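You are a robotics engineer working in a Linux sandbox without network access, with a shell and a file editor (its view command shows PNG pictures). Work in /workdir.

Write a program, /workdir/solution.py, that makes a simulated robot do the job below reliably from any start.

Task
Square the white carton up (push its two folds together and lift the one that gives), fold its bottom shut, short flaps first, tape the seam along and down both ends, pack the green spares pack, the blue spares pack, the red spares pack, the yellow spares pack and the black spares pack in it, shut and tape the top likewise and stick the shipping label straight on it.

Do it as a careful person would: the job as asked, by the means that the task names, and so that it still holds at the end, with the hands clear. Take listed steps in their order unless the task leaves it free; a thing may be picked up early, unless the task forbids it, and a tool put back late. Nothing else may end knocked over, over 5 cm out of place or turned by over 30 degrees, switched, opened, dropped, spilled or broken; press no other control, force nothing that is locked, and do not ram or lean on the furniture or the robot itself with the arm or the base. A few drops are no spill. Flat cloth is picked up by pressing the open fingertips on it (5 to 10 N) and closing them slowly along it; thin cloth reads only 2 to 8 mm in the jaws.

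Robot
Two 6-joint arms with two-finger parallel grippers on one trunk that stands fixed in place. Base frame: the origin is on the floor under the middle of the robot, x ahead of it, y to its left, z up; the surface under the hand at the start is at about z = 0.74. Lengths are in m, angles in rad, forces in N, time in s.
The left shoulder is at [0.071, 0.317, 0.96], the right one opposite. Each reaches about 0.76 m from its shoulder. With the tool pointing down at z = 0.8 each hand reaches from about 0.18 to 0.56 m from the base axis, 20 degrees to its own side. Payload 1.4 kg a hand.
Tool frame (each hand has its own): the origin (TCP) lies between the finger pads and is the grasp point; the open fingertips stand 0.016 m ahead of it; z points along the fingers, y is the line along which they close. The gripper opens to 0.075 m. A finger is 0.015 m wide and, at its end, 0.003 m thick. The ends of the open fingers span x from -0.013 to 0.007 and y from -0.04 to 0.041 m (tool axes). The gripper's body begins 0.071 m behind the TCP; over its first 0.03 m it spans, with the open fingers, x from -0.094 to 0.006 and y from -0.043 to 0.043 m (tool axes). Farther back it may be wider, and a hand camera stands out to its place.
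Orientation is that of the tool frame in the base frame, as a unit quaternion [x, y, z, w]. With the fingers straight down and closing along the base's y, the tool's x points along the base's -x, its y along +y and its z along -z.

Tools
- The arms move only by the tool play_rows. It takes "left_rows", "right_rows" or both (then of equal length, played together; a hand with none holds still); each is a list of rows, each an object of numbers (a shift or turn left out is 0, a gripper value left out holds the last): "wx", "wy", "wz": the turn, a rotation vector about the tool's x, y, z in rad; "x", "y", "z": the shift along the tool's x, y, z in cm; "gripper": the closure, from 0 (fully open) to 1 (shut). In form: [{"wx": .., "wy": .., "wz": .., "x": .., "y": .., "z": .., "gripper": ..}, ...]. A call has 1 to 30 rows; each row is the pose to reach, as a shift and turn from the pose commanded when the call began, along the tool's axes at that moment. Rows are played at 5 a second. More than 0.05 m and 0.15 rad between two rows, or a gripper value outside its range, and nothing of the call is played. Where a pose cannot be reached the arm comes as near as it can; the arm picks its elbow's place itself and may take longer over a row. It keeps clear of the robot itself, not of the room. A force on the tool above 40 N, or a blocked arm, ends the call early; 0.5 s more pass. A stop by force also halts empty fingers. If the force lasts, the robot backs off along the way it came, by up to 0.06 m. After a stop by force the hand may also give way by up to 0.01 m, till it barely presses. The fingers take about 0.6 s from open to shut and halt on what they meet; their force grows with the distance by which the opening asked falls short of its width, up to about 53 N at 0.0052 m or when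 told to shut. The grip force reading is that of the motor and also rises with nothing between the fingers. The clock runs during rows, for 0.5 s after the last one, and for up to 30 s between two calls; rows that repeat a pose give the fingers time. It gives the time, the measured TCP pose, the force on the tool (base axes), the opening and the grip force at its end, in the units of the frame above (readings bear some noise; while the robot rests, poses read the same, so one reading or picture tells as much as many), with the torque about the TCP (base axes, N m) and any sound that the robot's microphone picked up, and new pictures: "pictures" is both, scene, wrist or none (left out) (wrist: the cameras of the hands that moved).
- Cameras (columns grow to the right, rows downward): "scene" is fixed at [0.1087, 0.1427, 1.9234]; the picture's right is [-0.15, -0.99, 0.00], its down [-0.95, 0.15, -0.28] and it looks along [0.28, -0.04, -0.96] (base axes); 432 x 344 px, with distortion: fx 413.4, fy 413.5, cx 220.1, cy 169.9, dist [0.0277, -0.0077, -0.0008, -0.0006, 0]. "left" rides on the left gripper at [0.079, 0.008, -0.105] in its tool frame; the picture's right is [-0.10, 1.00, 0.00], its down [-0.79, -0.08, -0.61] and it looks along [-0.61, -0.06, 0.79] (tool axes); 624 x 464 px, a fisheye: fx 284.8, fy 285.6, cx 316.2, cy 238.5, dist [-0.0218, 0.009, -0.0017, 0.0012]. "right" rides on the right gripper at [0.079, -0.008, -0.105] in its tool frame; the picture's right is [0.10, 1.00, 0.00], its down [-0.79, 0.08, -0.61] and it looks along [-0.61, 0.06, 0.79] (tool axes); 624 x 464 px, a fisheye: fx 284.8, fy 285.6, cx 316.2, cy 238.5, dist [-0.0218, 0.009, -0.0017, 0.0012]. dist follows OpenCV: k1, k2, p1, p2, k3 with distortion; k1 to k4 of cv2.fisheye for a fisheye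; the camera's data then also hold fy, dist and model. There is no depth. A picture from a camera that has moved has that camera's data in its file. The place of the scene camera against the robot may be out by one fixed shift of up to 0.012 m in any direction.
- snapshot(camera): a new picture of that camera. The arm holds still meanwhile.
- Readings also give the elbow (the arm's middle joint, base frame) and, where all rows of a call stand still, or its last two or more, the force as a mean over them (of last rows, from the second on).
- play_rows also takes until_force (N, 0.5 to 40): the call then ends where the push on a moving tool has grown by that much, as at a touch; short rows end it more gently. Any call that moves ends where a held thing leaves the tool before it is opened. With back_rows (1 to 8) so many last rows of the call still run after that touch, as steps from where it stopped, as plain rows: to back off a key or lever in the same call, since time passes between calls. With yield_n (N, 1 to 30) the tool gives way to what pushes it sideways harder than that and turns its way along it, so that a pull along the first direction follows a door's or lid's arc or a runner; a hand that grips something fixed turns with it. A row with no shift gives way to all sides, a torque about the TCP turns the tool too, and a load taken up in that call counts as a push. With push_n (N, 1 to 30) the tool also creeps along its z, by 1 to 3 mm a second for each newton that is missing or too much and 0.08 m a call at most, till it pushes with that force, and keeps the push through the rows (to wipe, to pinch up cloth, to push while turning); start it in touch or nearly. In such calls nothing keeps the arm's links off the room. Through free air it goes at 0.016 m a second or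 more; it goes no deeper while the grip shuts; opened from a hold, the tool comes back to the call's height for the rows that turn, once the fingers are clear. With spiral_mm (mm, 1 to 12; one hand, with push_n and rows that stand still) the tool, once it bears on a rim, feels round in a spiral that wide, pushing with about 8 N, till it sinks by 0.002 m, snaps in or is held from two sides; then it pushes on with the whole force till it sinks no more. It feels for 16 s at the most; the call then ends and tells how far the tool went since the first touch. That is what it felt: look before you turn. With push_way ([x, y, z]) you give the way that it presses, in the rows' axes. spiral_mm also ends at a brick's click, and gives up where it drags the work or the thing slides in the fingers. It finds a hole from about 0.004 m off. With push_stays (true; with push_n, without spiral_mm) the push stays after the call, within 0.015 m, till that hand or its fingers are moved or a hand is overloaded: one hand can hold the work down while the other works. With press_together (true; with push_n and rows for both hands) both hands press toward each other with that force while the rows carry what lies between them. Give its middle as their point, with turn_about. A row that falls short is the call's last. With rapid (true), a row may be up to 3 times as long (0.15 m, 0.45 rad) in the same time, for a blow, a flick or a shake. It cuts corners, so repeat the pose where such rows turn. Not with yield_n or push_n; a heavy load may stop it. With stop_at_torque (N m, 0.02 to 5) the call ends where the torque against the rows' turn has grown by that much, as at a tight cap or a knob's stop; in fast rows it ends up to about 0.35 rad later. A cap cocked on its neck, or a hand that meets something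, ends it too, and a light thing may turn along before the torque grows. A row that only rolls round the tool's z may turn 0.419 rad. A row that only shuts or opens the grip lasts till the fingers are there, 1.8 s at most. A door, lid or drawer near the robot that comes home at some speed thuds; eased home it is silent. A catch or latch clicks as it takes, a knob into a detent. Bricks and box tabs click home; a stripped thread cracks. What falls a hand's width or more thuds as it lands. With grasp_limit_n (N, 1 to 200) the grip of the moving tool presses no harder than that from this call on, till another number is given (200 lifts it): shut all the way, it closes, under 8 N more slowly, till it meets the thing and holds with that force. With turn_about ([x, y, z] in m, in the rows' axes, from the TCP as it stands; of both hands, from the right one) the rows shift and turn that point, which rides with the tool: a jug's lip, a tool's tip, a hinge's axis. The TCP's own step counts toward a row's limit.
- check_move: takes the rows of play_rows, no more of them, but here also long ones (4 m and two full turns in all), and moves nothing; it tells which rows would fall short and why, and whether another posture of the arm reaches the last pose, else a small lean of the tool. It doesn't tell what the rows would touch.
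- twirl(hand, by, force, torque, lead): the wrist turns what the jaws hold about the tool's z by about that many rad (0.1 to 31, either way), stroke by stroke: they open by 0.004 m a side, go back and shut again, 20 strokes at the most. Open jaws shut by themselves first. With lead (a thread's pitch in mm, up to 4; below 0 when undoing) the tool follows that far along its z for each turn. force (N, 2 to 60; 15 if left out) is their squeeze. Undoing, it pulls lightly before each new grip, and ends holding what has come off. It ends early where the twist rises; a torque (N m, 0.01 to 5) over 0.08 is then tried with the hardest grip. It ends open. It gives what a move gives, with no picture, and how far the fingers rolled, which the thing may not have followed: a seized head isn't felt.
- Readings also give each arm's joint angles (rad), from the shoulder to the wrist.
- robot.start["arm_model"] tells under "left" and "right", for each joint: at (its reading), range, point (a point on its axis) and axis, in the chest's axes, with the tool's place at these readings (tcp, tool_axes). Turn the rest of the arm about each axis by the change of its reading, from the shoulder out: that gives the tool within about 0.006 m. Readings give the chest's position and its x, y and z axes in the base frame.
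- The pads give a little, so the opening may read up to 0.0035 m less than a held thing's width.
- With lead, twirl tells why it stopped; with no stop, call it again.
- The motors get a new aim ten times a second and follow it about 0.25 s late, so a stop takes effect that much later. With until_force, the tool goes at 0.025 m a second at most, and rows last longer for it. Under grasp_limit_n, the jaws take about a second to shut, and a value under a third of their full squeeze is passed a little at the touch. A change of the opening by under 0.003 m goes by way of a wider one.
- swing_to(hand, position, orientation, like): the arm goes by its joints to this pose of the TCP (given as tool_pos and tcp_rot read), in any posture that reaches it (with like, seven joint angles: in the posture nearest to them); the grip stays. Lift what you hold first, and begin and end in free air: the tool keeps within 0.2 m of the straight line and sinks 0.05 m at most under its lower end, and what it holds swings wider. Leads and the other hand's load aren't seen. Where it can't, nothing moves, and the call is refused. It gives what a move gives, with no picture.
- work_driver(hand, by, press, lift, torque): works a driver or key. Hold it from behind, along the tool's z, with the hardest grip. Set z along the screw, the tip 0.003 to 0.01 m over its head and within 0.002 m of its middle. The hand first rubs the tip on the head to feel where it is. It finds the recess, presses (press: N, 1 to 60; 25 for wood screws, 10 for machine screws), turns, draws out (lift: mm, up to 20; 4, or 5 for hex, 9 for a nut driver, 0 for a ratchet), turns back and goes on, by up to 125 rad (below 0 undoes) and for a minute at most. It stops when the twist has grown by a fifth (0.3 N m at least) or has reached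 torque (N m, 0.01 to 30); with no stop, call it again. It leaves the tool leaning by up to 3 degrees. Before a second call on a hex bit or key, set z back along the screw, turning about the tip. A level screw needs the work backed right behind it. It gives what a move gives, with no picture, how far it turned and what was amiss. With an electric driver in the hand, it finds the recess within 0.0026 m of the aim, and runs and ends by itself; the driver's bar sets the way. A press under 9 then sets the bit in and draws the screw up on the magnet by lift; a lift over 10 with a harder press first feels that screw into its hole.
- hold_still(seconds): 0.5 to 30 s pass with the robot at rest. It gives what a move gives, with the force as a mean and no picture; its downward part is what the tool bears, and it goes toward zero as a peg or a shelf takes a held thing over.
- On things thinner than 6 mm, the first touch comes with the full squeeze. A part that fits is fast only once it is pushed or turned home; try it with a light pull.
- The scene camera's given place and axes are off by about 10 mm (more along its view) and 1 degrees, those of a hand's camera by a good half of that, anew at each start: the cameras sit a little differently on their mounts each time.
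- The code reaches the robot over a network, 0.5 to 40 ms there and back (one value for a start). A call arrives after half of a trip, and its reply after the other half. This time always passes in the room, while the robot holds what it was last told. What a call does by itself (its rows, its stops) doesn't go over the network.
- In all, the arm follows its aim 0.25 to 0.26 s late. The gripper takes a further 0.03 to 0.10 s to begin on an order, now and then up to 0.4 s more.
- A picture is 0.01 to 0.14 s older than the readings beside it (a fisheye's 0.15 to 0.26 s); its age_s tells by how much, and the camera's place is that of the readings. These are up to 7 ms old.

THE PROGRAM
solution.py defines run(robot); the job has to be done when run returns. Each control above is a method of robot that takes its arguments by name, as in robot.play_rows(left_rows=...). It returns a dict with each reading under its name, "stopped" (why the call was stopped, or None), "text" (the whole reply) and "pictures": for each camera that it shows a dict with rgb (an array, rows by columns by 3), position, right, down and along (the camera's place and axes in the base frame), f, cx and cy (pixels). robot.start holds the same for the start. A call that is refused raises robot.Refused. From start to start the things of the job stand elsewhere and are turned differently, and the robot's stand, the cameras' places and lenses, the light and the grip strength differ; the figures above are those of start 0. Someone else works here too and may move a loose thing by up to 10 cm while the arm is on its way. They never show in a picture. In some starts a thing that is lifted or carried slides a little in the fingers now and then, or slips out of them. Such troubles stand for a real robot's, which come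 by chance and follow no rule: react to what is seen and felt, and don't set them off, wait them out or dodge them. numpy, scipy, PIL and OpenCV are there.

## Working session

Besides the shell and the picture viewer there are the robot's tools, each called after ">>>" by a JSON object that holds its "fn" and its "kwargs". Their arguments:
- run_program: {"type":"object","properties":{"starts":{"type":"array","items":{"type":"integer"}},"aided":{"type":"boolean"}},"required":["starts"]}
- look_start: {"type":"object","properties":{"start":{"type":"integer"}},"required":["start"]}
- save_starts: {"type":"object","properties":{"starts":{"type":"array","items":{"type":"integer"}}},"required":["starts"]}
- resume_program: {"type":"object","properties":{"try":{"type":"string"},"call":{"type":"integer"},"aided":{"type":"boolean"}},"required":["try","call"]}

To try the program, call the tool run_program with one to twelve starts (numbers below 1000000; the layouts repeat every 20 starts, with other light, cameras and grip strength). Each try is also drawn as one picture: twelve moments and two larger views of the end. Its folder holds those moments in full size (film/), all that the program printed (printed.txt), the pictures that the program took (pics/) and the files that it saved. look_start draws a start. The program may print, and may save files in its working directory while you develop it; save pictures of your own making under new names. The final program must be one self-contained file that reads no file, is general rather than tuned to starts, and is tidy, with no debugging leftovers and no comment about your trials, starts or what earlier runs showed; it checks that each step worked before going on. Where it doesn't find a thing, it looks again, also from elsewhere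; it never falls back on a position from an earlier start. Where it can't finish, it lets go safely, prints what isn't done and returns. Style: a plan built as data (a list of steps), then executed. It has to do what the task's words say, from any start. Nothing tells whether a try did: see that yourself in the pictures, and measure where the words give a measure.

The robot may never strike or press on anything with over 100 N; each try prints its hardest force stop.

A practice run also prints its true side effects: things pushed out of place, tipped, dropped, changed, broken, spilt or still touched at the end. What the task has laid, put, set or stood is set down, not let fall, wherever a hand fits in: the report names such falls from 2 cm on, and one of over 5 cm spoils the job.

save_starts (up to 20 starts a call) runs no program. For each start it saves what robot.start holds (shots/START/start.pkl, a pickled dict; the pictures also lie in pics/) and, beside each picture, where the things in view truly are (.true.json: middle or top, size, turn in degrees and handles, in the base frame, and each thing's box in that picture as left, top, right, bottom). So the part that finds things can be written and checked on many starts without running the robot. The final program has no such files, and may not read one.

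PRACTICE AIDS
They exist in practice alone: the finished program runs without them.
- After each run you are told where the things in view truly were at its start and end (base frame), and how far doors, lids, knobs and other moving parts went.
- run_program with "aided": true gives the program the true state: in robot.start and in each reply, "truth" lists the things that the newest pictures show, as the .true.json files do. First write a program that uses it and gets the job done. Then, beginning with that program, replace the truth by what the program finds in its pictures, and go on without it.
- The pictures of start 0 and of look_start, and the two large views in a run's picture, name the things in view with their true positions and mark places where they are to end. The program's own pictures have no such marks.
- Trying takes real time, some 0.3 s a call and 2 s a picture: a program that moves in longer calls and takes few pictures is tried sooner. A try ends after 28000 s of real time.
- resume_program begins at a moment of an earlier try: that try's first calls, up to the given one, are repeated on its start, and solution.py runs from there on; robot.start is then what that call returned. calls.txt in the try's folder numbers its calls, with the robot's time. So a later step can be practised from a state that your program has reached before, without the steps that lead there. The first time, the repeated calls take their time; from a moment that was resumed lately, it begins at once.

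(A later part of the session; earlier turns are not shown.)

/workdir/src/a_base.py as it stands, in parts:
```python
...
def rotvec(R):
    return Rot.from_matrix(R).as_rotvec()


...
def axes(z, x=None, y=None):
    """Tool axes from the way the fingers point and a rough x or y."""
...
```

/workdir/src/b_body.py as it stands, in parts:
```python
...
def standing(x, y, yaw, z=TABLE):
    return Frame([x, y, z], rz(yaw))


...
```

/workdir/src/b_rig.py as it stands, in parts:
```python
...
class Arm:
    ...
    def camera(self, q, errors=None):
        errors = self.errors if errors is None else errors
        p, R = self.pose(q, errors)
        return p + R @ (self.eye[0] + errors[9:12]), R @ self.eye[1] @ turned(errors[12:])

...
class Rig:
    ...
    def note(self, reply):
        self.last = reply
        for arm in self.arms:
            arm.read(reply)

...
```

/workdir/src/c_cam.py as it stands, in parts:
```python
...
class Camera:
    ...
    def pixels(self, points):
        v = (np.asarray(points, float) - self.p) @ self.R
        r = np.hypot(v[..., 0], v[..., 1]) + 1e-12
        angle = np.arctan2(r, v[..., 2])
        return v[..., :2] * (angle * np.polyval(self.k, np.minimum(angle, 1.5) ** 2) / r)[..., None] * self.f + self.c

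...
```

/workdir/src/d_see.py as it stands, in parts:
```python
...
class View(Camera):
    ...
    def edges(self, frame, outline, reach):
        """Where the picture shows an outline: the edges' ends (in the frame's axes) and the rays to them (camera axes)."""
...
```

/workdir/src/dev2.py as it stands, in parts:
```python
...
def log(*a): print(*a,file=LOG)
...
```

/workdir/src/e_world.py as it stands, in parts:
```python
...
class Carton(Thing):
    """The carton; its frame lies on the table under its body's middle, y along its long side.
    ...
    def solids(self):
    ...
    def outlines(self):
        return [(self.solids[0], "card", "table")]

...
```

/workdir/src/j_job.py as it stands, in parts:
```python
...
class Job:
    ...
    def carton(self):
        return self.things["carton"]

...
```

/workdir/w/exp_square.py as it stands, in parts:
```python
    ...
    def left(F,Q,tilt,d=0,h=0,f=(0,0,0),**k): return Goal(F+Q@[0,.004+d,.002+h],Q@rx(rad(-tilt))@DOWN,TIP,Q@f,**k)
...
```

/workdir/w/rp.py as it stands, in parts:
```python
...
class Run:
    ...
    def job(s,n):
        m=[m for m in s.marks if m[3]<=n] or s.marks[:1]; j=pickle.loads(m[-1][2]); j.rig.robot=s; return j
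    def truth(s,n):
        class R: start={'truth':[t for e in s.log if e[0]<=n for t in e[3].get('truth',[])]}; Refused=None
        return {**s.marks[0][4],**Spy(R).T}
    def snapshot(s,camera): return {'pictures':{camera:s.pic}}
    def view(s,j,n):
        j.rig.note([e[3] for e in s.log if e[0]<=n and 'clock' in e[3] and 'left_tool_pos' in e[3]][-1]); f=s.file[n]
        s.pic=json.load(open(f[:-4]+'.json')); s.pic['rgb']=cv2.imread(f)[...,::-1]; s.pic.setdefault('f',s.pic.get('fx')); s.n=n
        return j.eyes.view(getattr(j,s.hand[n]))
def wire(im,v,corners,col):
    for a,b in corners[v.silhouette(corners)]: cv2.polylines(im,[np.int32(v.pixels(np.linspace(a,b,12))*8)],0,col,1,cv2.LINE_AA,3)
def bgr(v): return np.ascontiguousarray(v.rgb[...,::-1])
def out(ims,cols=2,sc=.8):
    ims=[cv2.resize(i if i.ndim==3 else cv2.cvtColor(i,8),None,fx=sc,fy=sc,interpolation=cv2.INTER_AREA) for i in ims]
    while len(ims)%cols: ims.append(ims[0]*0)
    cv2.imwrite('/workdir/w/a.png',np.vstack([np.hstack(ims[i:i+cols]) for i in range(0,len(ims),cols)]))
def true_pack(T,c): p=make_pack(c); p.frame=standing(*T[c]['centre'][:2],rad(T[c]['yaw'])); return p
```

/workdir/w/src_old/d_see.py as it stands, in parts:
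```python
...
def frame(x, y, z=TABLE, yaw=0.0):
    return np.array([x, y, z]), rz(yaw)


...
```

```bash
cd /workdir && cat src/dev.py src/dev2.py w/rp.py w/ed.py w/dry2.py w/tr.py
```

```text
from b_rig import *
import sys,time,pickle,glob,os,traceback,copy
np.set_printoptions(precision=3,suppress=True,linewidth=200)
class Spy:
    """wraps robot: logs and keeps truth"""
    def __init__(s,robot):
        s.r=robot; s.start=robot.start; s.Refused=robot.Refused; s.T={}; s.n=0; s.log=[]; s.upd(robot.start); s.t0=time.time()
    def upd(s,r):
        for t in r.get('truth',[]):
            n=t['name'].replace('white carton ','')
            if n=='spares pack': n={0.09:'green',0.085:'blue',0.075:'red',0.062:'yellow',0.06:'black'}.get(max(t['size']),n)
            t['n']=s.n; s.T[n]=t
    def __getattr__(s,name):
        if name.startswith('__'): raise AttributeError(name)
        def f(**kw):
            r=getattr(s.r,name)(**kw); s.n+=1; s.upd(r)
            s.log.append((s.n,name,kw,{k:v for k,v in r.items() if k not in('pictures',)}))
            for k in r:
                if 'short' in k: s.__dict__.get('say',print)(f'  #{s.n}',k,r[k])
            return r
        return f
    def ang(s,only=''):
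        o=''
        for n,t in sorted(s.T.items()):
            if 'now' in t and t['n']==s.n and (only in n or 'wall' in n): o+=' '+''.join(w[0] for w in n.split())+f"={t['now']:.0f}"
        return o
    def show(s,*names):
        for n in names:
            t=s.T.get(n)
            if t: print('   ',n,{k:v for k,v in t.items() if k in('centre','top','yaw','tilt','pivot','axis','now')},'' if t['n']==s.n else 'STALE')
def st(g,tag='',arms=None):
    for a in arms or g.arms:
        G=a.goal; print(f'#{g.robot.n} t={g.last["clock"]} {tag} {a.hand[0]}',a.where(G.point),'err',((a.where(G.point)-G.spot)*1000).round(1),np.degrees(rotvec(a.pose()[1]@G.R.T)).round(1),'F',g.last[a.hand+'_contact_force'],'w',a.width,'m %.2f'%a.margin(G))
def tip(spot,R,**k): return Goal(spot,R,TIP,**k)
def session(fn):
    """decorator: builds spy and rig, restores the arms on resume, saves logs"""
    def run(robot):
        S=Spy(robot); marks=[]
        key=lambda r:np.r_[r['clock']*.002,r['left_tool_pos'],r['right_tool_pos'],r['left_gripper_width'],r['right_gripper_width']]
        if robot.start.get('clock',0)>0:
            best=(9,None)
            for f in sorted(glob.glob('/workdir/runs/*/arms.pkl'))[-60:]:
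                for k,*a in pickle.load(open(f,'rb')):
                    d=np.abs(k-key(robot.start)).max()
                    if d<=best[0]: best=(d,a)
            if best[0]>.003: print('NO AIM',best[0])
            g=Rig.__new__(Rig); g.robot=S; g.arms,S.n,T=best[1]; S.T={**T,**S.T}; g.left,g.right=g.arms; g.note(robot.start)
        else:
            g=Rig(S); g.last=robot.start
            for k,e in pickle.load(open('/workdir/w/errors.pkl','rb')):
                if np.abs(k-robot.start['pictures']['scene']['position']).max()<1e-4:
                    for a in g.arms: a.errors=e[a.hand]; a.goal=Goal(*a.pose())
        def w(*a,_f=g.play,**k):
            try: _f(*a,**k)
            finally: marks.append((key(g.last),copy.deepcopy(g.arms),S.n,dict(S.T)))
        g.play=w; g.snap=lambda *c:[S.snapshot(camera=x) for x in c]
        try: fn(S,g)
        except Exception: print([f'{f.name}:{f.lineno}' for f in traceback.extract_tb(sys.exc_info()[2])],repr(sys.exc_info()[1])[:200])
        finally:
            pickle.dump(marks,open('arms.pkl','wb')); pickle.dump(S.log,open('log.pkl','wb')); print('real',round(time.time()-S.t0))
    return run
"""development runner: runs steps of PLAN with logging, checkpoints for resume"""
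from n_run import *
from dev import Spy,sys,time,pickle,glob,os,traceback
import copy as cp, g_eyes, b_rig, io
def key(r): return np.r_[r['clock']*.0002,r['left_tool_pos'],r['right_tool_pos'],r['left_gripper_width'],r['right_gripper_width']]
def freeze(job):
    r,l,v=job.rig.robot,job.rig.last,job.__dict__.pop('first_views',None); job.rig.robot=job.rig.last=None
    b=pickle.dumps(job); job.rig.robot,job.rig.last,job.first_views=r,l,v; return b
def diff(f,p,yaw,per=360): return '(%+.0f %+.0f %+.1f)'%(*(1000*(f.p[:2]-np.array(p)[:2])),wrap(np.degrees(f.yaw)-yaw,per))
LOG=io.StringIO()
def log(*a): print(*a,file=LOG)
def where(): return next((f'{f.name}:{f.lineno}' for f in traceback.extract_stack()[::-1] if os.path.basename(f.filename)[:2] in('k_','l_','m_','j_') and f.name not in('move','go')),'')
def instrument(S):
    if hasattr(Rig,'_play'): return
    Rig._play,Eyes._misfit,search0,fit0=Rig.play,Eyes.misfit,g_eyes.search,g_eyes.fit
    def play(g,paths,**k):
        try: g._play(paths,**k)
        finally:
            r=g.last; log(f'#{g.robot.n} t={r["clock"]:.0f} {where()}',*[f'{a.hand[0].upper()} e{((a.where(a.goal.point)-a.goal.spot)*1000).round().astype(int)} F{np.round(r[a.hand+"_contact_force"]).astype(int)} w{a.width*1000:.1f} m{a.margin(a.goal):.2f}' for a in paths],r.get('heard',''),r['stopped'] or '')
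    def misfit(e,v): m=e._misfit(v); log(f'   #{e.rig.robot.n} misfit {m:.3f}',e.things['carton'].stance,e.things['carton'].frame.p[:2],'%.1f'%np.degrees(e.things['carton'].frame.yaw)); return m
    def search(*a): r=search0(*a); log('   search %.2f'%r[0],a[1][0][0]); return r
    def fit(v,t,re,*a): r=fit0(v,t,re,*a); (re is CLOSE or len(v)>5) and log('   fit',r,len(v)); return r
    Rig.play,Eyes.misfit,g_eyes.search,g_eyes.fit=play,misfit,search,fit
def state(S,job):
    T=S.T; o=''
    for n,t in job.things.items():
        if n in PACKS and n in T: o+=n[:3]+diff(t.frame,T[n]['centre'],T[n]['yaw'],180)
        if n=='gun' and 'handles' in T.get('red tape gun',{}): o+=' gun'+diff(t.frame,T['red tape gun']['handles'][0],T['red tape gun']['yaw'])
        if n=='feeder' and 'shipping label' in T: o+=' lab'+diff(t.frame,T['shipping label']['centre'],T['shipping label']['yaw']+90)
        if n=='carton' and t.stance in('on flaps','upright') and 'inside' in T: o+=' box'+diff(t.frame,T['inside']['top'],T['inside']['yaw']+90,180)
    return o+' '+' '.join(''.join(w[0] for w in n.split())+f"={t['now']:.0f}" for n,t in sorted(T.items()) if 'now' in t and t['n']>=S.n-3)
def runner(until=99,extra=None,attempts=1,skip=()):
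    def run(robot):
        S=Spy(robot); S.say=log; instrument(S); marks=[]; first=0
        if robot.start.get('clock',0)>0:
            best=(9,None)
            for f in sorted(glob.glob('/workdir/runs/*/job.pkl'))[-40:]:
                for k,*a in pickle.load(open(f,'rb')):
                    d=np.abs(k-key(robot.start)).max()
                    if d<=best[0]: best=(d,a)
            if best[0]>.003: print('NO MATCH',best[0])
            first,b,S.n,T=best[1]; job=pickle.loads(b); S.T={**T,**S.T}; job.rig.robot=S; job.rig.note(robot.start)
            first=[s[0] for s in PLAN].index(first)+1
        else: job=Job(S); job.rig.last=robot.start
        try:
            for i,(what,action,*args) in list(enumerate(PLAN))[first:until]:
                if i in skip: continue
                for k in range(attempts):
                    try: action(job,*args); break
                    except Trouble as e:
                        if k==attempts-1: raise
                        print('TROUBLE',S.n,what,e); log('TROUBLE',e); job.let_go()
                marks.append((key(job.rig.last),what,freeze(job),S.n,dict(S.T)))
                log(f'== {i} {what}',state(S,job)); print(f'{i}#{S.n}',end=' ')
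            if extra: extra(S,job)
        except Exception: print('\n',[f'{f.name}:{f.lineno}' for f in traceback.extract_tb(sys.exc_info()[2])][1:],repr(sys.exc_info()[1])[:200])
        finally:
            pickle.dump(marks,open('job.pkl','wb')); pickle.dump(S.log,open('log.pkl','wb')); open('trace.txt','w').write(LOG.getvalue()); print('t',job.rig.last['clock'],'real',round(time.time()-S.t0))
    return run
"""offline replay of a run's views"""
import sys; sys.path[:0]=['/workdir/src','/workdir/w']
from dev2 import *
import json
class Run:
    def __init__(s,name):
        s.d=d=sorted(glob.glob(f'/workdir/runs/{name}*'))[-1]; s.log=pickle.load(open(d+'/log.pkl','rb')); s.marks=pickle.load(open(d+'/job.pkl','rb'))
        snaps=[e for e in s.log if e[1]=='snapshot']; fs=sorted(glob.glob(d+'/pics/*.png'),key=lambda f:int(os.path.basename(f).split('_')[0]))[-len(snaps):]
        s.file={e[0]:f for e,f in zip(snaps,fs)}; s.hand={e[0]:e[2]['camera'] for e in snaps}
    def job(s,n):
        m=[m for m in s.marks if m[3]<=n] or s.marks[:1]; j=pickle.loads(m[-1][2]); j.rig.robot=s; return j
    def truth(s,n):
        class R: start={'truth':[t for e in s.log if e[0]<=n for t in e[3].get('truth',[])]}; Refused=None
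        return {**s.marks[0][4],**Spy(R).T}
    def snapshot(s,camera): return {'pictures':{camera:s.pic}}
    def view(s,j,n):
        j.rig.note([e[3] for e in s.log if e[0]<=n and 'clock' in e[3] and 'left_tool_pos' in e[3]][-1]); f=s.file[n]
        s.pic=json.load(open(f[:-4]+'.json')); s.pic['rgb']=cv2.imread(f)[...,::-1]; s.pic.setdefault('f',s.pic.get('fx')); s.n=n
        return j.eyes.view(getattr(j,s.hand[n]))
def wire(im,v,corners,col):
    for a,b in corners[v.silhouette(corners)]: cv2.polylines(im,[np.int32(v.pixels(np.linspace(a,b,12))*8)],0,col,1,cv2.LINE_AA,3)
def bgr(v): return np.ascontiguousarray(v.rgb[...,::-1])
def out(ims,cols=2,sc=.8):
    ims=[cv2.resize(i if i.ndim==3 else cv2.cvtColor(i,8),None,fx=sc,fy=sc,interpolation=cv2.INTER_AREA) for i in ims]
    while len(ims)%cols: ims.append(ims[0]*0)
    cv2.imwrite('/workdir/w/a.png',np.vstack([np.hstack(ims[i:i+cols]) for i in range(0,len(ims),cols)]))
def true_pack(T,c): p=make_pack(c); p.frame=standing(*T[c]['centre'][:2],rad(T[c]['yaw'])); return p
def sub(p,*pairs):
    p='/workdir/src/'+p+'.py' if '/' not in p else p
    s=open(p).read()
    for a,b in zip(pairs[::2],pairs[1::2]):
        if '...' in a and a not in s:
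            h,t=a.split('...'); assert s.count(h)==1,(p,h,s.count(h)); i=s.index(h); j=s.index(t,i+len(h))+len(t) if t else len(s); s=s[:i]+b+s[j:]
        else:
            assert s.count(a)==1,(p,a,s.count(a)); s=s.replace(a,b)
    open(p,'w').write(s)
"""dry run of the whole plan on surveyed layouts: dry2.py [-v] layouts..."""
import sys; sys.path[:0]=['/workdir/src','/workdir/w']
import os; os.environ['OMP_NUM_THREADS']=os.environ['OPENBLAS_NUM_THREADS']='1'
from dev2 import *
class Echo:
    class Refused(Exception): pass
    def __init__(s,start): s.start=start; s.r=dict(start); s.n=0
    def play_rows(s,**kw):
        for h in SIDE:
            for w in kw.get(h+'_rows',[]):
                rows=kw[h+'_rows']
                if 'gripper' in w:
                    t=[f.f_locals['thing'].width for f,_ in traceback.walk_stack(sys._getframe()) if f.f_code.co_name=='take']
                    s.r[h+'_gripper_width']=max(opening(w['gripper']),t[0] if t else .002)
        s.r['clock']+=len(rows)/5+.5; s.n+=1; return dict(s.r,stopped=None,heard='rip, snap')
    def swing_to(s,**k): return dict(s.r,stopped=None)
def read(a,r):
    if not hasattr(a,'aim'): return read0(a,r)
    a.q=a.aim; a.width=r[a.hand+'_gripper_width']
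read0=Arm.read; Arm.read=read
Eyes.view=lambda e,a:None; Eyes.spot=lambda *a,**k:True; Eyes.misfit=lambda *a:0; Eyes.match_carton=lambda *a:True
for n,v in(('tape_shows',1),('label_shows',1),('in_hand',None)): setattr(Eyes,n,lambda *a,v=v,**k:v)
play0=Rig.play
def play(g,paths,**k):
    P=J.planner
    for a,path in paths.items():
        hard=TRUNK+[b for n,t in J.things.items() if n!='carton' and not(where().split(':')[0] in('take','put','draw_near','take_label','stow') and np.linalg.norm(t.frame.p[:2]-path[-1].p[:2])<.07+.1*('draw' in where())) for b in t.boxes()]
        for i,G in list(enumerate(path))[::-2]:
            o=g.other(a); B=P.posed(a,G); C=Carton(J.carton.frame,J.carton.stance,shut=90) if 'carton' in J.things else None
            for kind,v,lim in(('m',a.margin(G),.04),('hit',box_gaps(B[2:],hard).min(),.008),('arms',ball_gaps(B,P.posed(o,paths[o][i] if o in paths else None)).min(),.006),('table',(np.delete(B[:44],FINGERS,0)@[0,0,1,-1]).min()-TABLE,.008)):
                k_=(where(),a.hand[0]*(kind!='arms'),kind)
                if v<low.get(k_,lim): low[k_]=round(float(v),3)
    play0(g,paths,**k)
Rig.play=play
def setup(i):
    global J,low
    L=pickle.load(open('/workdir/w/layouts.pkl','rb'))[i]; E=Echo(pickle.load(open(f'/workdir/shots/{i}/start.pkl','rb'))); J=Job(E); low={}
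    for n,p in L.items(): J.things[n]=t=Carton(None) if n=='carton' else make_pack(n) if n in PACKS else globals()['make_'+n](); t.frame=standing(*p)
    return J,E
def draw(J):
    im=np.full((450,750,3),255,np.uint8); px=lambda p:np.int32(np.c_[(.8-p[:,1])*500,(.95-p[:,0])*500])
    for b,c in zip(J.layout.reserved,px(J.layout.reserved)): cv2.circle(im,c.tolist(),int(b[3]*500),(230,230,230),-1)
    cv2.polylines(im,[cv2.convexHull(px(J.things['table'].frame(block([*TABLE_SIZE,0],[*TABLE_SIZE/2,0]))))],1,(0,150,0))
    col={'green':(0,160,0),'blue':(255,0,0),'red':(0,0,255),'yellow':(0,200,200),'gun':(0,100,255)}
    for n,t in J.things.items():
        for f,w in((t.frame,2),(J.first[n],1)):
            for s in (Carton(None) if n=='carton' and w==1 else t).solids: cv2.polylines(im,[cv2.convexHull(px(f(s)))],1,col.get(n,(0,0,0)),w)
    return im
def one(i):
    J,E=setup(i); o=f'{i}:'; t0=time.time(); J.first={n:t.frame for n,t in J.things.items()}; what='stations'; im=None
    try:
        J.rest(*J.arms); J.layout.choose_stations(); o+=' '.join(f'{n[0]}({c.frame.p[0]:.2f},{c.frame.p[1]:.2f},{np.degrees(c.frame.yaw):.0f})' for n,c in J.layout.stations.items())+f' {time.time()-t0:.0f}s'
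        for k,(what,action,*args) in list(enumerate(PLAN))[2:]:
            t=time.time(); c=E.r['clock']; action(J,*args)
            if '-v' in sys.argv or time.time()-t>15: o+=f' [{k} {time.time()-t:.0f}s sim {E.r["clock"]-c:.0f}]'
            if action is make_room: im=draw(J)
        o+=' DONE'
    except Exception as e: o+=f'\n   FAIL {what}: {e!r} '+str([f'{f.name}:{f.lineno}' for f in traceback.extract_tb(sys.exc_info()[2])][1:5])
    cv2.imwrite(f'/tmp/lay{i:02d}.png',draw(J) if im is None else im)
    return o+f' sim {E.r["clock"]:.0f} calls {E.n} cpu {time.time()-t0:.0f}\n   '+'; '.join(f'{" ".join(k)} {v}' for k,v in low.items())
if __name__=='__main__':
    from multiprocessing import Pool
    ids=[int(a) for a in sys.argv[1:] if a[0]!='-'] or sorted(pickle.load(open('/workdir/w/layouts.pkl','rb')))
    for r in Pool(2).imap(one,ids): print(r,flush=True)
"""tr.py run a b [names]: truth angles per call"""
import sys,pickle,glob
d=glob.glob(f'/workdir/runs/{sys.argv[1]}*')[-1]
for n,name,kw,r in pickle.load(open(d+'/log.pkl','rb')):
    if int(sys.argv[2])<=n<=int(sys.argv[3]):
        print(n,name[:4],*[t['name'].replace('white carton','')+' '+str(t.get('now',(t.get('centre') or t.get('top'),t.get('yaw'),t.get('tilt')))) for t in r.get('truth',[]) if any(t['name'].endswith(k) for k in sys.argv[4:])],end=' | ')
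```

```bash
cd /workdir && cat > w/t.py <<'E'
from rp import *
R=Run('055_start32'); j=R.job(112)
for n,name,kw,r in R.log:
    if 105<=n<=114 and 'left_tool_pos' in r:
        j.rig.note(r); print(n,name,r['clock'],np.array(r['left_joint angles']),j.left.q,r['left_contact_force'])
    elif 105<=n<=114: print(n,name,r.keys(), r['text'][:300])
for n in (110,112):
    v=R.view(j,n); P=R.pic; print(n,P.get('age_s'),P['position'],v.p,np.degrees(rotvec(axes(P['along'],P['right']).T@v.R)))
print(np.degrees(j.left.errors[:6]),j.left.errors[6:12],np.degrees(j.left.errors[12:]))
E
cd w && python3 t.py; tail -25 ../runs/055_start32/trace.txt
```

```text
105 play_rows 191.7 [-0.297  0.496  0.     1.96   0.208  0.871  1.883] [ 0.296  0.498  1.958  0.21   0.701 -1.881] [3.3, 1.6, -1.1]
106 snapshot dict_keys(['stopped', 'text', 'taken', 'truth']) taken
107 play_rows 196.0 [0.136 0.895 0.    1.124 0.688 1.573 0.045] [-0.135  0.897  1.121  0.69  -0.001 -0.045] [-6.6, 0.6, 0.6]
108 play_rows 199.3 [0.134 0.728 0.    1.436 0.541 1.578 0.033] [-0.134  0.727  1.437  0.541 -0.006 -0.032] [-0.4, 1.7, -1.8]
109 play_rows 203.9 [-0.344  0.394  0.     2.11   0.204  0.853  1.822] [ 0.344  0.394  2.112  0.202  0.717 -1.824] [3.8, 2.8, 0.2]
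110 snapshot dict_keys(['stopped', 'text', 'taken', 'truth']) taken
111 play_rows 207.9 [0.103 1.143 0.    0.593 1.312 1.574 0.712] [-0.102  1.145  0.591  1.315 -0.002 -0.71 ] [-6.0, -0.3, -0.3]
112 snapshot dict_keys(['stopped', 'text', 'taken', 'truth']) taken
113 play_rows 210.0 [0.124 1.314 0.    0.501 1.218 1.573 0.747] [-0.124  1.315  0.5    1.219 -0.002 -0.749] [-2.1, 0.8, -2.0]
110 0.207 [0.4374, 0.2936, 1.015] [0.45  0.284 1.017] [-0.399  3.627  0.418]
112 0.201 [0.4768, 0.1811, 0.9434] [0.477 0.183 0.95 ] [4.091 1.252 2.427]
[ 0.39  -0.276  1.855  3.116  0.148  1.862] [ 0.024 -0.002  0.002  0.011  0.003 -0.003] [ 0.181  0.221 -0.347]
#93 t=155 draw_near:88 L e[3 3 2] F[-7  2  0] w15.0 m0.62  
#94 t=158 draw_near:89 L e[ 2  0 -3] F[ 1  0 -1] w15.0 m0.90  
#95 t=163 draw_near:92 L e[-1  0 -1] F[ 3  1 -1] w15.0 m0.19  
   search 0.94 blue
   fit [42.] 1
#98 t=172 draw_near:74 L e[ 0 -1  2] F[-5  3  0] w15.0 m0.34  
   search 0.88 red
   fit [36.] 1
#100 t=176 draw_near:88 L e[1 2 1] F[-6  2  1] w15.0 m0.75  
#101 t=179 draw_near:89 L e[ 0 -2 -2] F[ 1 -1 -1] w15.0 m1.07  
#102 t=183 draw_near:92 L e[ 0 -1 -2] F[ 4 -3 -2] w15.0 m0.37  
   search 0.91 red
   fit [36.] 1
#105 t=192 draw_near:74 L e[ 0  0 -2] F[ 3  2 -1] w15.0 m0.16  
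   search 0.95 blue
   fit [41.] 1
#107 t=196 draw_near:88 L e[ 1 -2  1] F[-7  1  1] w15.0 m0.85  
#108 t=199 draw_near:89 L e[ 1  1 -1] F[ 0  2 -2] w15.0 m0.98  
#109 t=204 draw_near:92 L e[ 1  0 -1] F[4 3 0] w15.0 m0.23  
   search 0.94 blue
   fit [42.] 1
#111 t=208 take:50 L e[ 2 -1 -1] F[-6  0  0] w74.2 m0.20  
   search 0.52 blue
   fit [11.] 1
#113 t=210 take:52 L e[0 0 0] F[-2  1 -2] w74.2 m0.23  stopped in row 6 (left hand): the force on the tool passed its limit at 40 N (the readings are from after the stop); the commanded pose is now the measured one
```

```bash
cd /workdir/w && cat > t.py <<'E'
from rp import *
R=Run('055_start32'); j=R.job(112)
for n,name,kw,r in R.log:
    if n in (112,):
        for t in r['truth'][:40]: print({k:v for k,v in t.items()} if 'pack' in t['name'] else t['name'])
ims=[]
T=R.truth(112)
for n in (110,112):
    v=R.view(j,n); im=bgr(v)
    for c in PACKS: p=true_pack(T,c); wire(im,v,p.frame(p.solids[0]),(0,0,255))
    wire(im,v,j.carton.frame(j.carton.solids[0]),(255,0,0))
    if n==112:
        e=j.left.errors.copy(); e[3]-=rad(10); v.p,v.R=j.left.camera(v.q,e)
        for c in PACKS: p=true_pack(T,c); wire(im,v,p.frame(p.solids[0]),(0,255,0))
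        wire(im,v,j.carton.frame(j.carton.solids[0]),(0,255,0))
    ims.append(im)
out(ims,2,1)
E
python3 t.py; head -60 cal5.py
```

```text
white carton
{'name': 'spares pack', 'centre': [0.303, 0.274, 0.76], 'size': [0.09, 0.052, 0.04], 'yaw': -90.0, 'tilt': 0, 'foot_top_z': [0.74, 0.78], 'n': 112}
white carton inside
{'name': 'spares pack', 'centre': [0.57, 0.234, 0.756], 'size': [0.085, 0.05, 0.032], 'yaw': -146.0, 'tilt': 0, 'foot_top_z': [0.74, 0.772], 'n': 112}
{'name': 'spares pack', 'centre': [0.649, 0.131, 0.753], 'size': [0.075, 0.045, 0.026], 'yaw': -49.0, 'tilt': 0, 'foot_top_z': [0.74, 0.766], 'n': 112}
{'name': 'spares pack', 'centre': [0.426, 0.423, 0.755], 'size': [0.062, 0.04, 0.03], 'yaw': -90.0, 'tilt': 0, 'foot_top_z': [0.74, 0.77], 'n': 112}
{'name': 'spares pack', 'centre': [0.526, 0.373, 0.752], 'size': [0.06, 0.036, 0.024], 'yaw': -90.0, 'tilt': 0, 'foot_top_z': [0.74, 0.764], 'n': 112}
shipping label
white carton left wall
white carton left top flap
white carton front top flap
white carton left bottom flap
white carton front bottom flap
white carton right bottom flap
white carton right wall
white carton back bottom flap
from cal3 import *
from b_rig import *
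np.set_printoptions(precision=1); out=[]
SG=np.r_[.006,.006,.008,.08,.025,.03,[.02]*3,[.008]*3,[.01]*3]
for st in[19,7,0,12]:
    s=pickle.load(open(f'/workdir/shots/{st}/start.pkl','rb')); e={}
    for h in SIDE:
        a=Arm(h,s); O=data(st,h)
        def f(x):
            r=[]
            for o in O:
                p,R=a.camera(o['q'],x); r.append(np.linalg.solve(np.linalg.cholesky(o['cov']*9+np.diag([.001**2]*3+[.002**2]*3)),np.r_[p-o['p'],rotvec(o['R'].T@R)]))
            return np.ravel(r)
        x=least_squares(lambda x:np.r_[f(x),x/SG],np.zeros(15),loss='soft_l1').x; x=least_squares(lambda x:np.r_[soft(f(x)),x/SG],x).x; e[h]=x
        q=joints_for(h,arm_base(h)+[.3,0,-.15],DOWN)[0]
        print(st,h[0],x*1000,'ref err',(a.pose(q,x)[0]-a.pose(q)[0])*1000)
    out.append((s['pictures']['scene']['position'],e))
pickle.dump(out,open('/workdir/w/errors.pkl','wb'))
```

View /workdir/w/a.png

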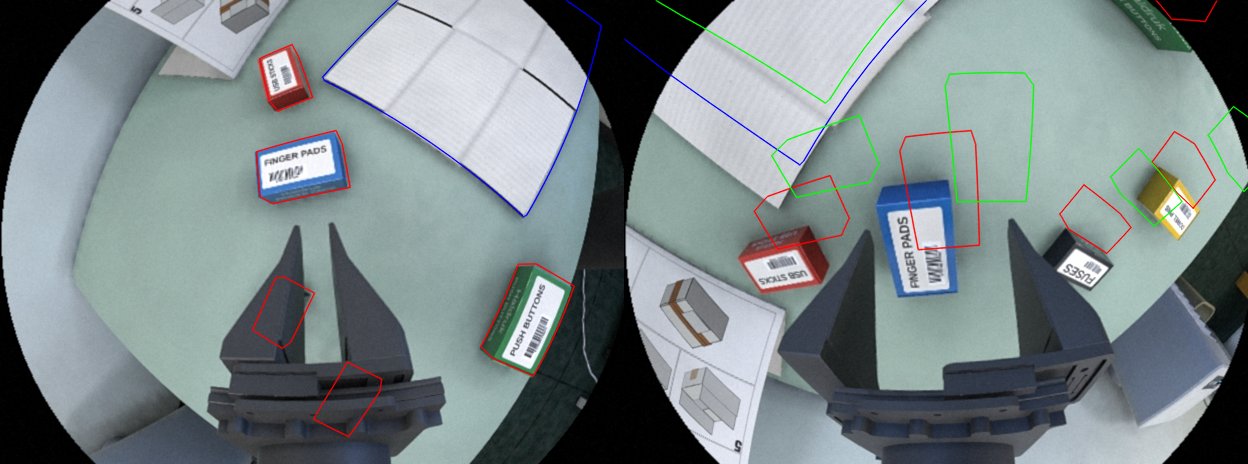

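```bash
cd /workdir/w && cat > t.py <<'E'
from rp import *
from scipy.optimize import least_squares
R=Run('055_start32'); j=R.job(112)
def refit(n,d0):
    v=R.view(j,n); T=R.truth(n); a=v.arm; d=np.array(d0,float)
    th=[true_pack(T,c) for c in PACKS]+[j.carton]
    for reach in (30,20,12,8,5,4):
        e=a.errors.copy(); e[:6]+=d; v.p,v.R=a.camera(v.q,e)
        F=[(t.frame(x),r) for t in th for x,r in [v.edges(t.frame,t.outlines[0],reach)]]
        E=np.vstack([f[0] for f in F]); r=np.vstack([f[1] for f in F])
        def f(d):
            e=a.errors.copy(); e[:6]+=d; p,Q=a.camera(v.q,e); N=np.cross(E[:,0]-p,E[:,1]-p); return np.r_[290*np.sum(N*(r@Q.T),1)/np.linalg.norm(N,axis=1),d/.1]
        d=least_squares(f,d,loss='cauchy',f_scale=reach/6).x
    im=bgr(v)
    for t in th: wire(im,v,t.frame(t.solids[0]),(0,0,255))
    p0,R0=a.camera(v.q)
    print(n,a.hand[0],'q',v.q,'d',np.degrees(d).round(1),'dp',((v.p-p0)*1000).round(),'dR',np.degrees(rotvec(v.R@R0.T)).round(1),np.sum(np.abs(f(d))<1.5)-6,len(r)); return im
for n in R.file:
    if R.hand[n]=='left' and n!=112: refit(n,[0]*6)
out([refit(112,rad([0,0,0,9,0,0]))],1,1)
E
python3 t.py; grep -n "^11[0-3]" ../runs/055_start32/calls.txt | cut -c1-300
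```

```text
6 l q [ 0.347  0.199  2.177  0.894  1.008 -1.517] d [ 0.2  0.3  0.4 -0.   0.4  0.7] dp [-1. -0. -0.] dR [-0.3  0.   0. ] 243 285
11 l q [-0.246  0.305  1.843  0.756  0.531 -1.451] d [-0.3  0.3 -0.9  1.  -0.1 -1.2] dp [ 2. -3.  2.] dR [0.2 0.9 0.7] 166 187
13 l q [-0.016  0.558  1.309  1.355  0.75  -1.544] d [-0.7 -1.9  1.7 -1.4 -0.6 -2.2] dp [-4. -5.  3.] dR [ 0.7 -0.   0.8] 173 218
15 l q [ 0.22   0.63   1.605  1.325  0.909 -0.083] d [ 0.4 -0.1  0.4  0.1  0.1  0.5] dp [-2.  2. -0.] dR [-0.2 -0.1  0.2] 236 274
17 l q [ 0.15  -0.245  2.668  0.324  0.923 -1.068] d [ 0.9  0.2 -0.   1.2  0.6  1.3] dp [-2.  3.  0.] dR [-0.3  0.3  0.1] 168 197
20 l q [-1.047  0.192  1.663  1.065 -0.531  1.218] d [-0.5  2.5 -4.1  3.5 -0.3 -1.5] dp [ 0. -8.  5.] dR [1.  0.4 0.8] 232 302
22 l q [-1.314  0.497  1.958  0.624 -0.951  1.082] d [-1.   2.2 -2.7  3.1 -0.9 -2.5] dp [-5. -8. -1.] dR [ 0.9 -0.8  0.4] 256 296
24 l q [-1.194  0.693  1.415  1.141 -0.774  0.387] d [-0.7  0.8 -2.1  2.3 -0.4 -1.8] dp [-1. -2.  7.] dR [-0.6  0.1  0.5] 192 230
49 l q [-0.655  0.198  2.068  0.549 -0.818  1.77 ] d [-1.2  0.7 -2.2  3.4 -0.7 -2.1] dp [-2. -7.  5.] dR [0.5 0.  0.4] 173 243
51 l q [-0.565 -0.709  2.569  0.928 -0.822  1.802] d [-3.6 -1.3  0.6  3.1 -1.7 -5.2] dp [-12.  -1.   1.] dR [-0.2 -1.7  0.2] 242 273
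65 l q [-0.091  0.196  2.125  0.737  0.004 -0.858] d [ 1.   0.1 -1.   1.7  1.1  0.6] dp [2. 3. 7.] dR [-1.1  0.8  0.4] 160 206
74 l q [0.041 0.716 1.412 0.933 0.002 0.565] d [ 0.1 -0.6  0.9 -0.5  0.3 -1. ] dp [-4. -2. -0.] dR [-0.2 -0.   1.1] 209 246
83 l q [-0.261  0.849  1.154  1.056  0.007  0.776] d [-0.2 -2.7  4.1 -2.5 -0.1 -0.7] dp [-8. -1.  2.] dR [-0.1 -0.9  0.4] 138 215
92 l q [-0.548  0.582  1.785  0.284 -0.695  1.643] d [-0.4 -0.7  0.7 -0.3  0.2 -0.4] dp [-4. -1.  1.] dR [-0.4 -0.3 -0.1] 163 211
96 l q [ 0.316  0.452  2.024  0.2    0.704 -1.865] d [ 1.1  0.8  0.7 -0.8  2.4  0.3] dp [-6.  7. -1.] dR [-2.1 -0.6 -0.1] 146 202
99 l q [-0.652  0.835  1.361  0.407 -0.678  1.705] d [-0.3 -1.2  1.7 -0.7  0.2 -0.8] dp [-5.  1.  1.] dR [-0.6 -0.2  0.2] 163 199
103 l q [-0.659  0.721  1.577  0.332 -0.685  1.676] d [-0.4 -0.7  1.3 -0.8 -0.1 -0.8] dp [-5.  0. -0.] dR [-0.5 -0.4  0.2] 168 220
106 l q [ 0.296  0.498  1.958  0.21   0.701 -1.881] d [ 0.2  1.1 -0.9  0.8  1.  -0.2] dp [ 0.  4. -1.] dR [-1.4  0.4  0. ] 142 202
110 l q [ 0.344  0.394  2.112  0.202  0.717 -1.824] d [ 0.3  0.6 -0.2  0.3  0.9  0.2] dp [ 6.  7. -2.] dR [-2.   1.3  0. ] 142 197
112 l q [-0.102  1.145  0.591  1.315 -0.002 -0.71 ] d [ 0.5 -0.2  5.5  1.4  1.8  0.2] dp [-14.   3.  -6.] dR [-1.2  6.8  0.3] 136 195
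110:110 203.9 s snapshot
111:111 207.9 s play_rows
112:112 207.9 s snapshot
113:113 210.0 s play_rows
```

View /workdir/w/a.png

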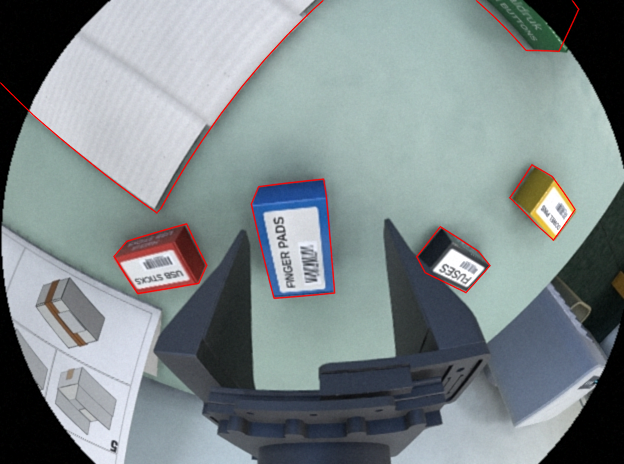

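```bash
cd /workdir && cat > solution.py <<'E'
def run(robot):
    print(robot.start.get('left_joint angles'))
    robot.snapshot(camera='left')
    for k in range(2):
        r=robot.hold_still(seconds=0.5); print(r['clock'],r['left_joint angles'])
        robot.snapshot(camera='left')
E
cd w; python3 - <<'E'
from rp import *
R=Run('055_start32')
for n,name,kw,r in R.log:
    if n==111: print(len(kw['left_rows'])); print(r['text'][:400])
E
```

```text
15
clock: 207.9
left_tool_pos: [0.555, 0.2208, 0.8454]
left_tcp_rot: [-0.299, 0.953, -0.017, 0.042]
left_contact_force: [-6.0, -0.3, -0.3]
left_mean force: [-5.56, 0.41, -0.1]
left_torque: [-0.04, -0.07, 0.03]
left_gripper_width: 0.0742
left_finger_force: 0.0
left_joint angles: [0.103, 1.143, 0.0, 0.593, 1.312, 1.574, 0.712]
left_elbow: [0.319, 0.2729, 1.0691]
right_tool_pos: [0.2661, -0.3274, 0.992]
```

>>> {"fn": "resume_program", "kwargs": {"try": "055_start32", "call": 111, "aided": true}}

```text
start 32: the program ran to its end; ended at 210 s after 5 calls; force stops 0; side effects: none; picture: runs/057_start32/film.png
truly, at the start (base frame, m): spares pack middle [0.336, 0.244, 0.76], turned -137.0 degrees; white carton inside top [0.4, 0.045, 0.828], turned -104.0 degrees; spares pack middle [0.618, 0.227, 0.756], turned -146.0 degrees; spares pack middle [0.673, 0.117, 0.753], turned -49.0 degrees; spares pack middle [0.508, 0.221, 0.755], turned -60.0 degrees; spares pack middle [0.475, 0.342, 0.752], turned -31.0 degrees; shipping label middle [0.563, -0.516, 0.815], turned -123.0 degrees; white carton left bottom flap middle [0.364, 0.09, 0.749], turned to 0.0 degrees (shut 90.0, open 0.0); white carton back bottom flap middle [0.311, -0.108, 0.752], turned to 0.0 degrees (shut 90.0, open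 0.0); white carton front bottom flap middle [0.352, 0.057, 0.742], turned to 0.0 degrees (shut 90.0, open 0.0); white carton left wall middle [0.452, 0.069, 0.749], turned to 2.0 degrees (shut 90.0, open 0.0); white carton back wall middle [0.402, -0.13, 0.752], turned to 178.0 degrees (shut 90.0, open 0.0); white carton left top flap middle [0.539, 0.047, 0.749], turned to 0.0 degrees (shut 90.0, open 0.0); white carton front top flap middle [0.534, 0.012, 0.742], turned to 0.0 degrees (shut 90.0, open 0.0); white carton back top flap middle [0.493, -0.153, 0.752], turned to 0.0 degrees (shut 90.0, open 0.0); red tape gun middle [0.463, -0.356, 0.769], turned 2.0 degrees
truly, at the end (base frame, m): white carton middle [0.443, 0.034, 0.742], turned -104.0 degrees; spares pack middle [0.303, 0.274, 0.76], turned -90.0 degrees; white carton inside top [0.4, 0.045, 0.828], turned -104.0 degrees; spares pack middle [0.57, 0.234, 0.756], turned -146.0 degrees; spares pack middle [0.649, 0.131, 0.753], turned -49.0 degrees; spares pack middle [0.426, 0.423, 0.755], turned -90.0 degrees; spares pack middle [0.526, 0.373, 0.752], turned -90.0 degrees; shipping label middle [0.563, -0.516, 0.815], turned -123.0 degrees; white carton left top flap middle [0.539, 0.047, 0.749], turned to 0.0 degrees (shut 90.0, open 0.0); white carton left wall middle [0.452, 0.069, 0.749], turned to 2.0 degrees (shut 90.0, open 0.0); white carton front top flap middle [0.534, 0.012, 0.742], turned to 0.0 degrees (shut 90.0, open 0.0); white carton left bottom flap middle [0.364, 0.09, 0.749], turned to 0.0 degrees (shut 90.0, open 0.0); white carton front bottom flap middle [0.352, 0.057, 0.742], turned to 0.0 degrees (shut 90.0, open 0.0); white carton right bottom flap middle [0.306, -0.143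, 0.745], turned to -0.0 degrees (shut 90.0, open 0.0); white carton right wall middle [0.393, -0.165, 0.745], turned to 2.0 degrees (shut 90.0, open 0.0); white carton back bottom flap middle [0.311, -0.108, 0.752], turned to 0.0 degrees (shut 90.0, open 0.0)
truly, parts that move: white carton left bottom flap turns from 90 (shut) to 0 (open) degrees: 0 at the start, 0 to 0 on the way, 0 at the end; white carton back bottom flap turns from 90 (shut) to 0 (open) degrees: 0 at the start, 0 to 0 on the way, 0 at the end; white carton front bottom flap turns from 90 (shut) to 0 (open) degrees: 0 at the start, 0 to 0 on the way, 0 at the end; white carton left wall turns from 90 (shut) to 0 (open) degrees: 2 at the start, 2 to 2 on the way, 2 at the end; white carton back wall turns from 90 (shut) to 0 (open) degrees: 178 at the start, 178 to 178 on the way, 178 at the end; white carton left top flap turns from 90 (shut) to 0 (open) degrees: 0 at the start, 0 to 0 on the way, 0 at the end; white carton front top flap turns from 90 (shut) to 0 (open) degrees: 0 at the start, 0 to 0 on the way, 0 at the end; white carton back top flap turns from 90 (shut) to 0 (open) degrees: 0 at the start, 0 to 0 on the way, 0 at the end
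[0.103, 1.143, 0.0, 0.593, 1.312, 1.574, 0.712]
209.0 [0.101, 1.145, 0.0, 0.588, 1.312, 1.574, 0.71]
210.1 [0.101, 1.145, 0.0, 0.588, 1.312, 1.574, 0.71]
```

```bash
cd /workdir/w; ls ../runs/057_start32/pics/*.png | tail -5; python3 - <<'E'
from rp import *
fs=sorted(glob.glob('../runs/057_start32/pics/*left.png'))[-3:]
out([cv2.imread(f) for f in fs],3,.6)
R=Run('055_start32'); j=R.job(112)
for n,name,kw,r in R.log:
    if n==111: print(r['text'][400:1200])
E
```

```text
../runs/057_start32/pics/140_left.png
../runs/057_start32/pics/142_left.png
../runs/057_start32/pics/144_left.png

right_tcp_rot: [-0.403, 0.914, 0.017, -0.043]
right_contact_force: [0.1, 0.5, -0.4]
right_mean force: [0.16, 0.23, -0.03]
right_torque: [-0.01, -0.04, -0.05]
right_gripper_width: 0.0469
right_finger_force: 0.1
right_joint angles: [0.023, -0.054, 0.0, 1.847, 1.442, 1.573, -0.808]
right_elbow: [0.0659, -0.3, 1.2238]
left joints allow a turn about the tool's z of: [0.349, -1.222]
chest position: [0.0002, -0.0001, 0.9601]
chest axes: [[1.0, 0.0, 0.0], [0.0, 1.0, 0.0], [0.0, 0.0, 1.0]]
```

View /workdir/w/a.png

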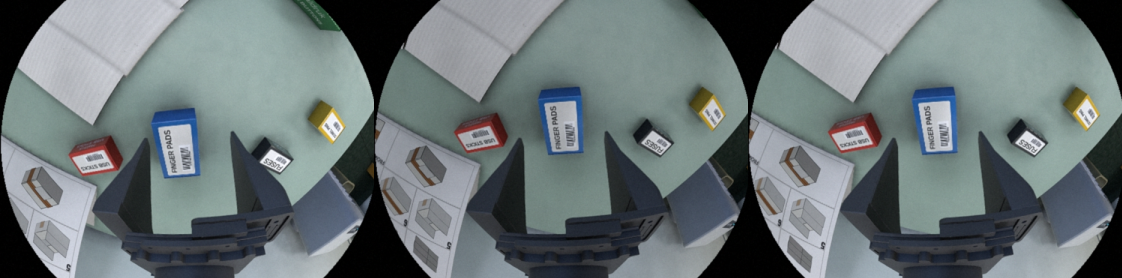

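```bash
cd /workdir/w; tail -32 ../runs/056_start30/trace.txt | cut -c1-170 | head -12; python3 - <<'E'
from rp import *
R=Run('056_start30'); print(sorted(R.file)[-8:]); ns=sorted(R.file)[-6:]; j=R.job(ns[0]); T=R.truth(ns[-1]); print(T['inside'],T['white carton'])
ims=[]
for n in ns:
    v=R.view(j,n); im=bgr(v); print(n,v.p); ims.append(im)
out(ims,2,.8)
E
```

```text
   fit [16.] 2
   fit [9.] 2
#177 t=345 unclamp:46 L e[1 0 1] F[-1  0 -2] w60.2 m0.28 R e[-2  1  2] F[ 0  0 -2] w59.7 m0.25  
   fit [50.] 2
   #179 misfit 0.102 on flaps [0.432 0.011] -0.3
   fit [39.] 2
   #179 misfit 0.103 on flaps [ 0.429 -0.008] 2.0
   fit [50.] 2
   #179 misfit 0.102 on flaps [0.432 0.012] -0.3
   fit [20.] 2
   fit [50.] 2
   #179 misfit 0.102 on flaps [0.432 0.011] -0.3
[169, 170, 175, 176, 178, 179, 183, 184]
{'name': 'white carton inside', 'top': [0.421, 0.002, 0.921], 'size': [0.228, 0.158], 'yaw': -91.0, 'n': 0} {'name': 'white carton', 'centre': [0.334, 0.004, 0.876], 'size': [0.24, 0.101, 0.004], 'yaw': -91.0, 'tilt': 90, 'foot_top_z': [0.826, 0.927], 'n': 0}
175 [0.347 0.281 1.075]
176 [ 0.344 -0.259  1.06 ]
178 [0.358 0.244 1.194]
179 [ 0.353 -0.227  1.174]
183 [0.184 0.045 1.247]
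184 [ 0.283 -0.156  1.19 ]
```

View /workdir/w/a.png

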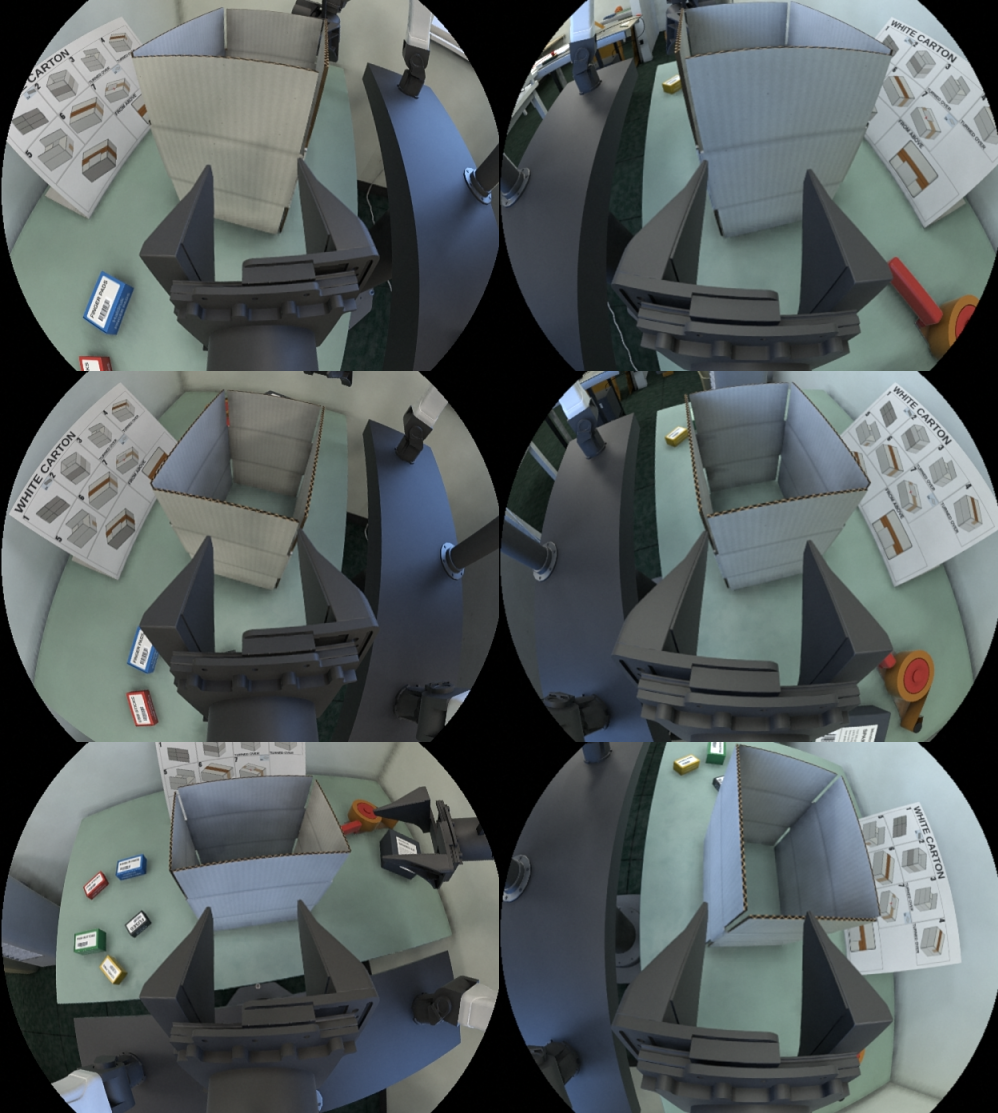

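```bash
cd /workdir/w; python3 - <<'E'
from rp import *
R=Run('056_start30'); ns=[178,179,183]; j=R.job(ns[0]); T=R.truth(ns[-1])
C=Carton(standing(*T['inside']['top'][:2],rad(T['inside']['yaw']+90)),'on flaps')
ims=[]
for n in ns:
    v=R.view(j,n); im=bgr(v); wire(im,v,C.frame(C.solids[0]),(0,0,255))
    m=np.dstack([v.maps['card'],v.maps['table'],255-255*v.clear]); ims+=[im[:330,120:500],m[:330,120:500]]
    for p in ([0,.124,.13],[0,-.124,.13],[-.089,0,.13],[0,.124,.02],[0,-.124,.02],[-.089,0,.02],[0,.135,0],[0,-.135,0],[-.1,0,0]):
        if (v.p-C.frame(p))[:2]@np.array(p[:2])>0:
            u,w=v.pixels(C.frame(p)).astype(int); c=v.log[w-1:w+2,u-2:u+3].mean((0,1)); print(n,p,'g %.3f w %.3f l %.2f'%(c@GREENNESS,c@WARMTH,c[1]))
out(ims[::2]+ims[1::2],3,1)
E
```

```text
178 [0, 0.124, 0.13] g -0.078 w 0.128 l 0.01
178 [0, 0.124, 0.02] g -0.068 w 0.132 l -0.14
178 [0, 0.135, 0] g -0.000 w 0.000 l -0.39
179 [0, -0.124, 0.13] g -0.059 w -0.028 l -0.29
179 [0, -0.124, 0.02] g -0.059 w -0.026 l -0.47
179 [0, -0.135, 0] g 0.006 w -0.022 l -0.59
183 [-0.089, 0, 0.13] g -0.101 w -0.206 l 0.04
183 [-0.089, 0, 0.02] g -0.084 w -0.174 l -0.21
183 [-0.1, 0, 0] g -0.022 w -0.042 l -0.17
```

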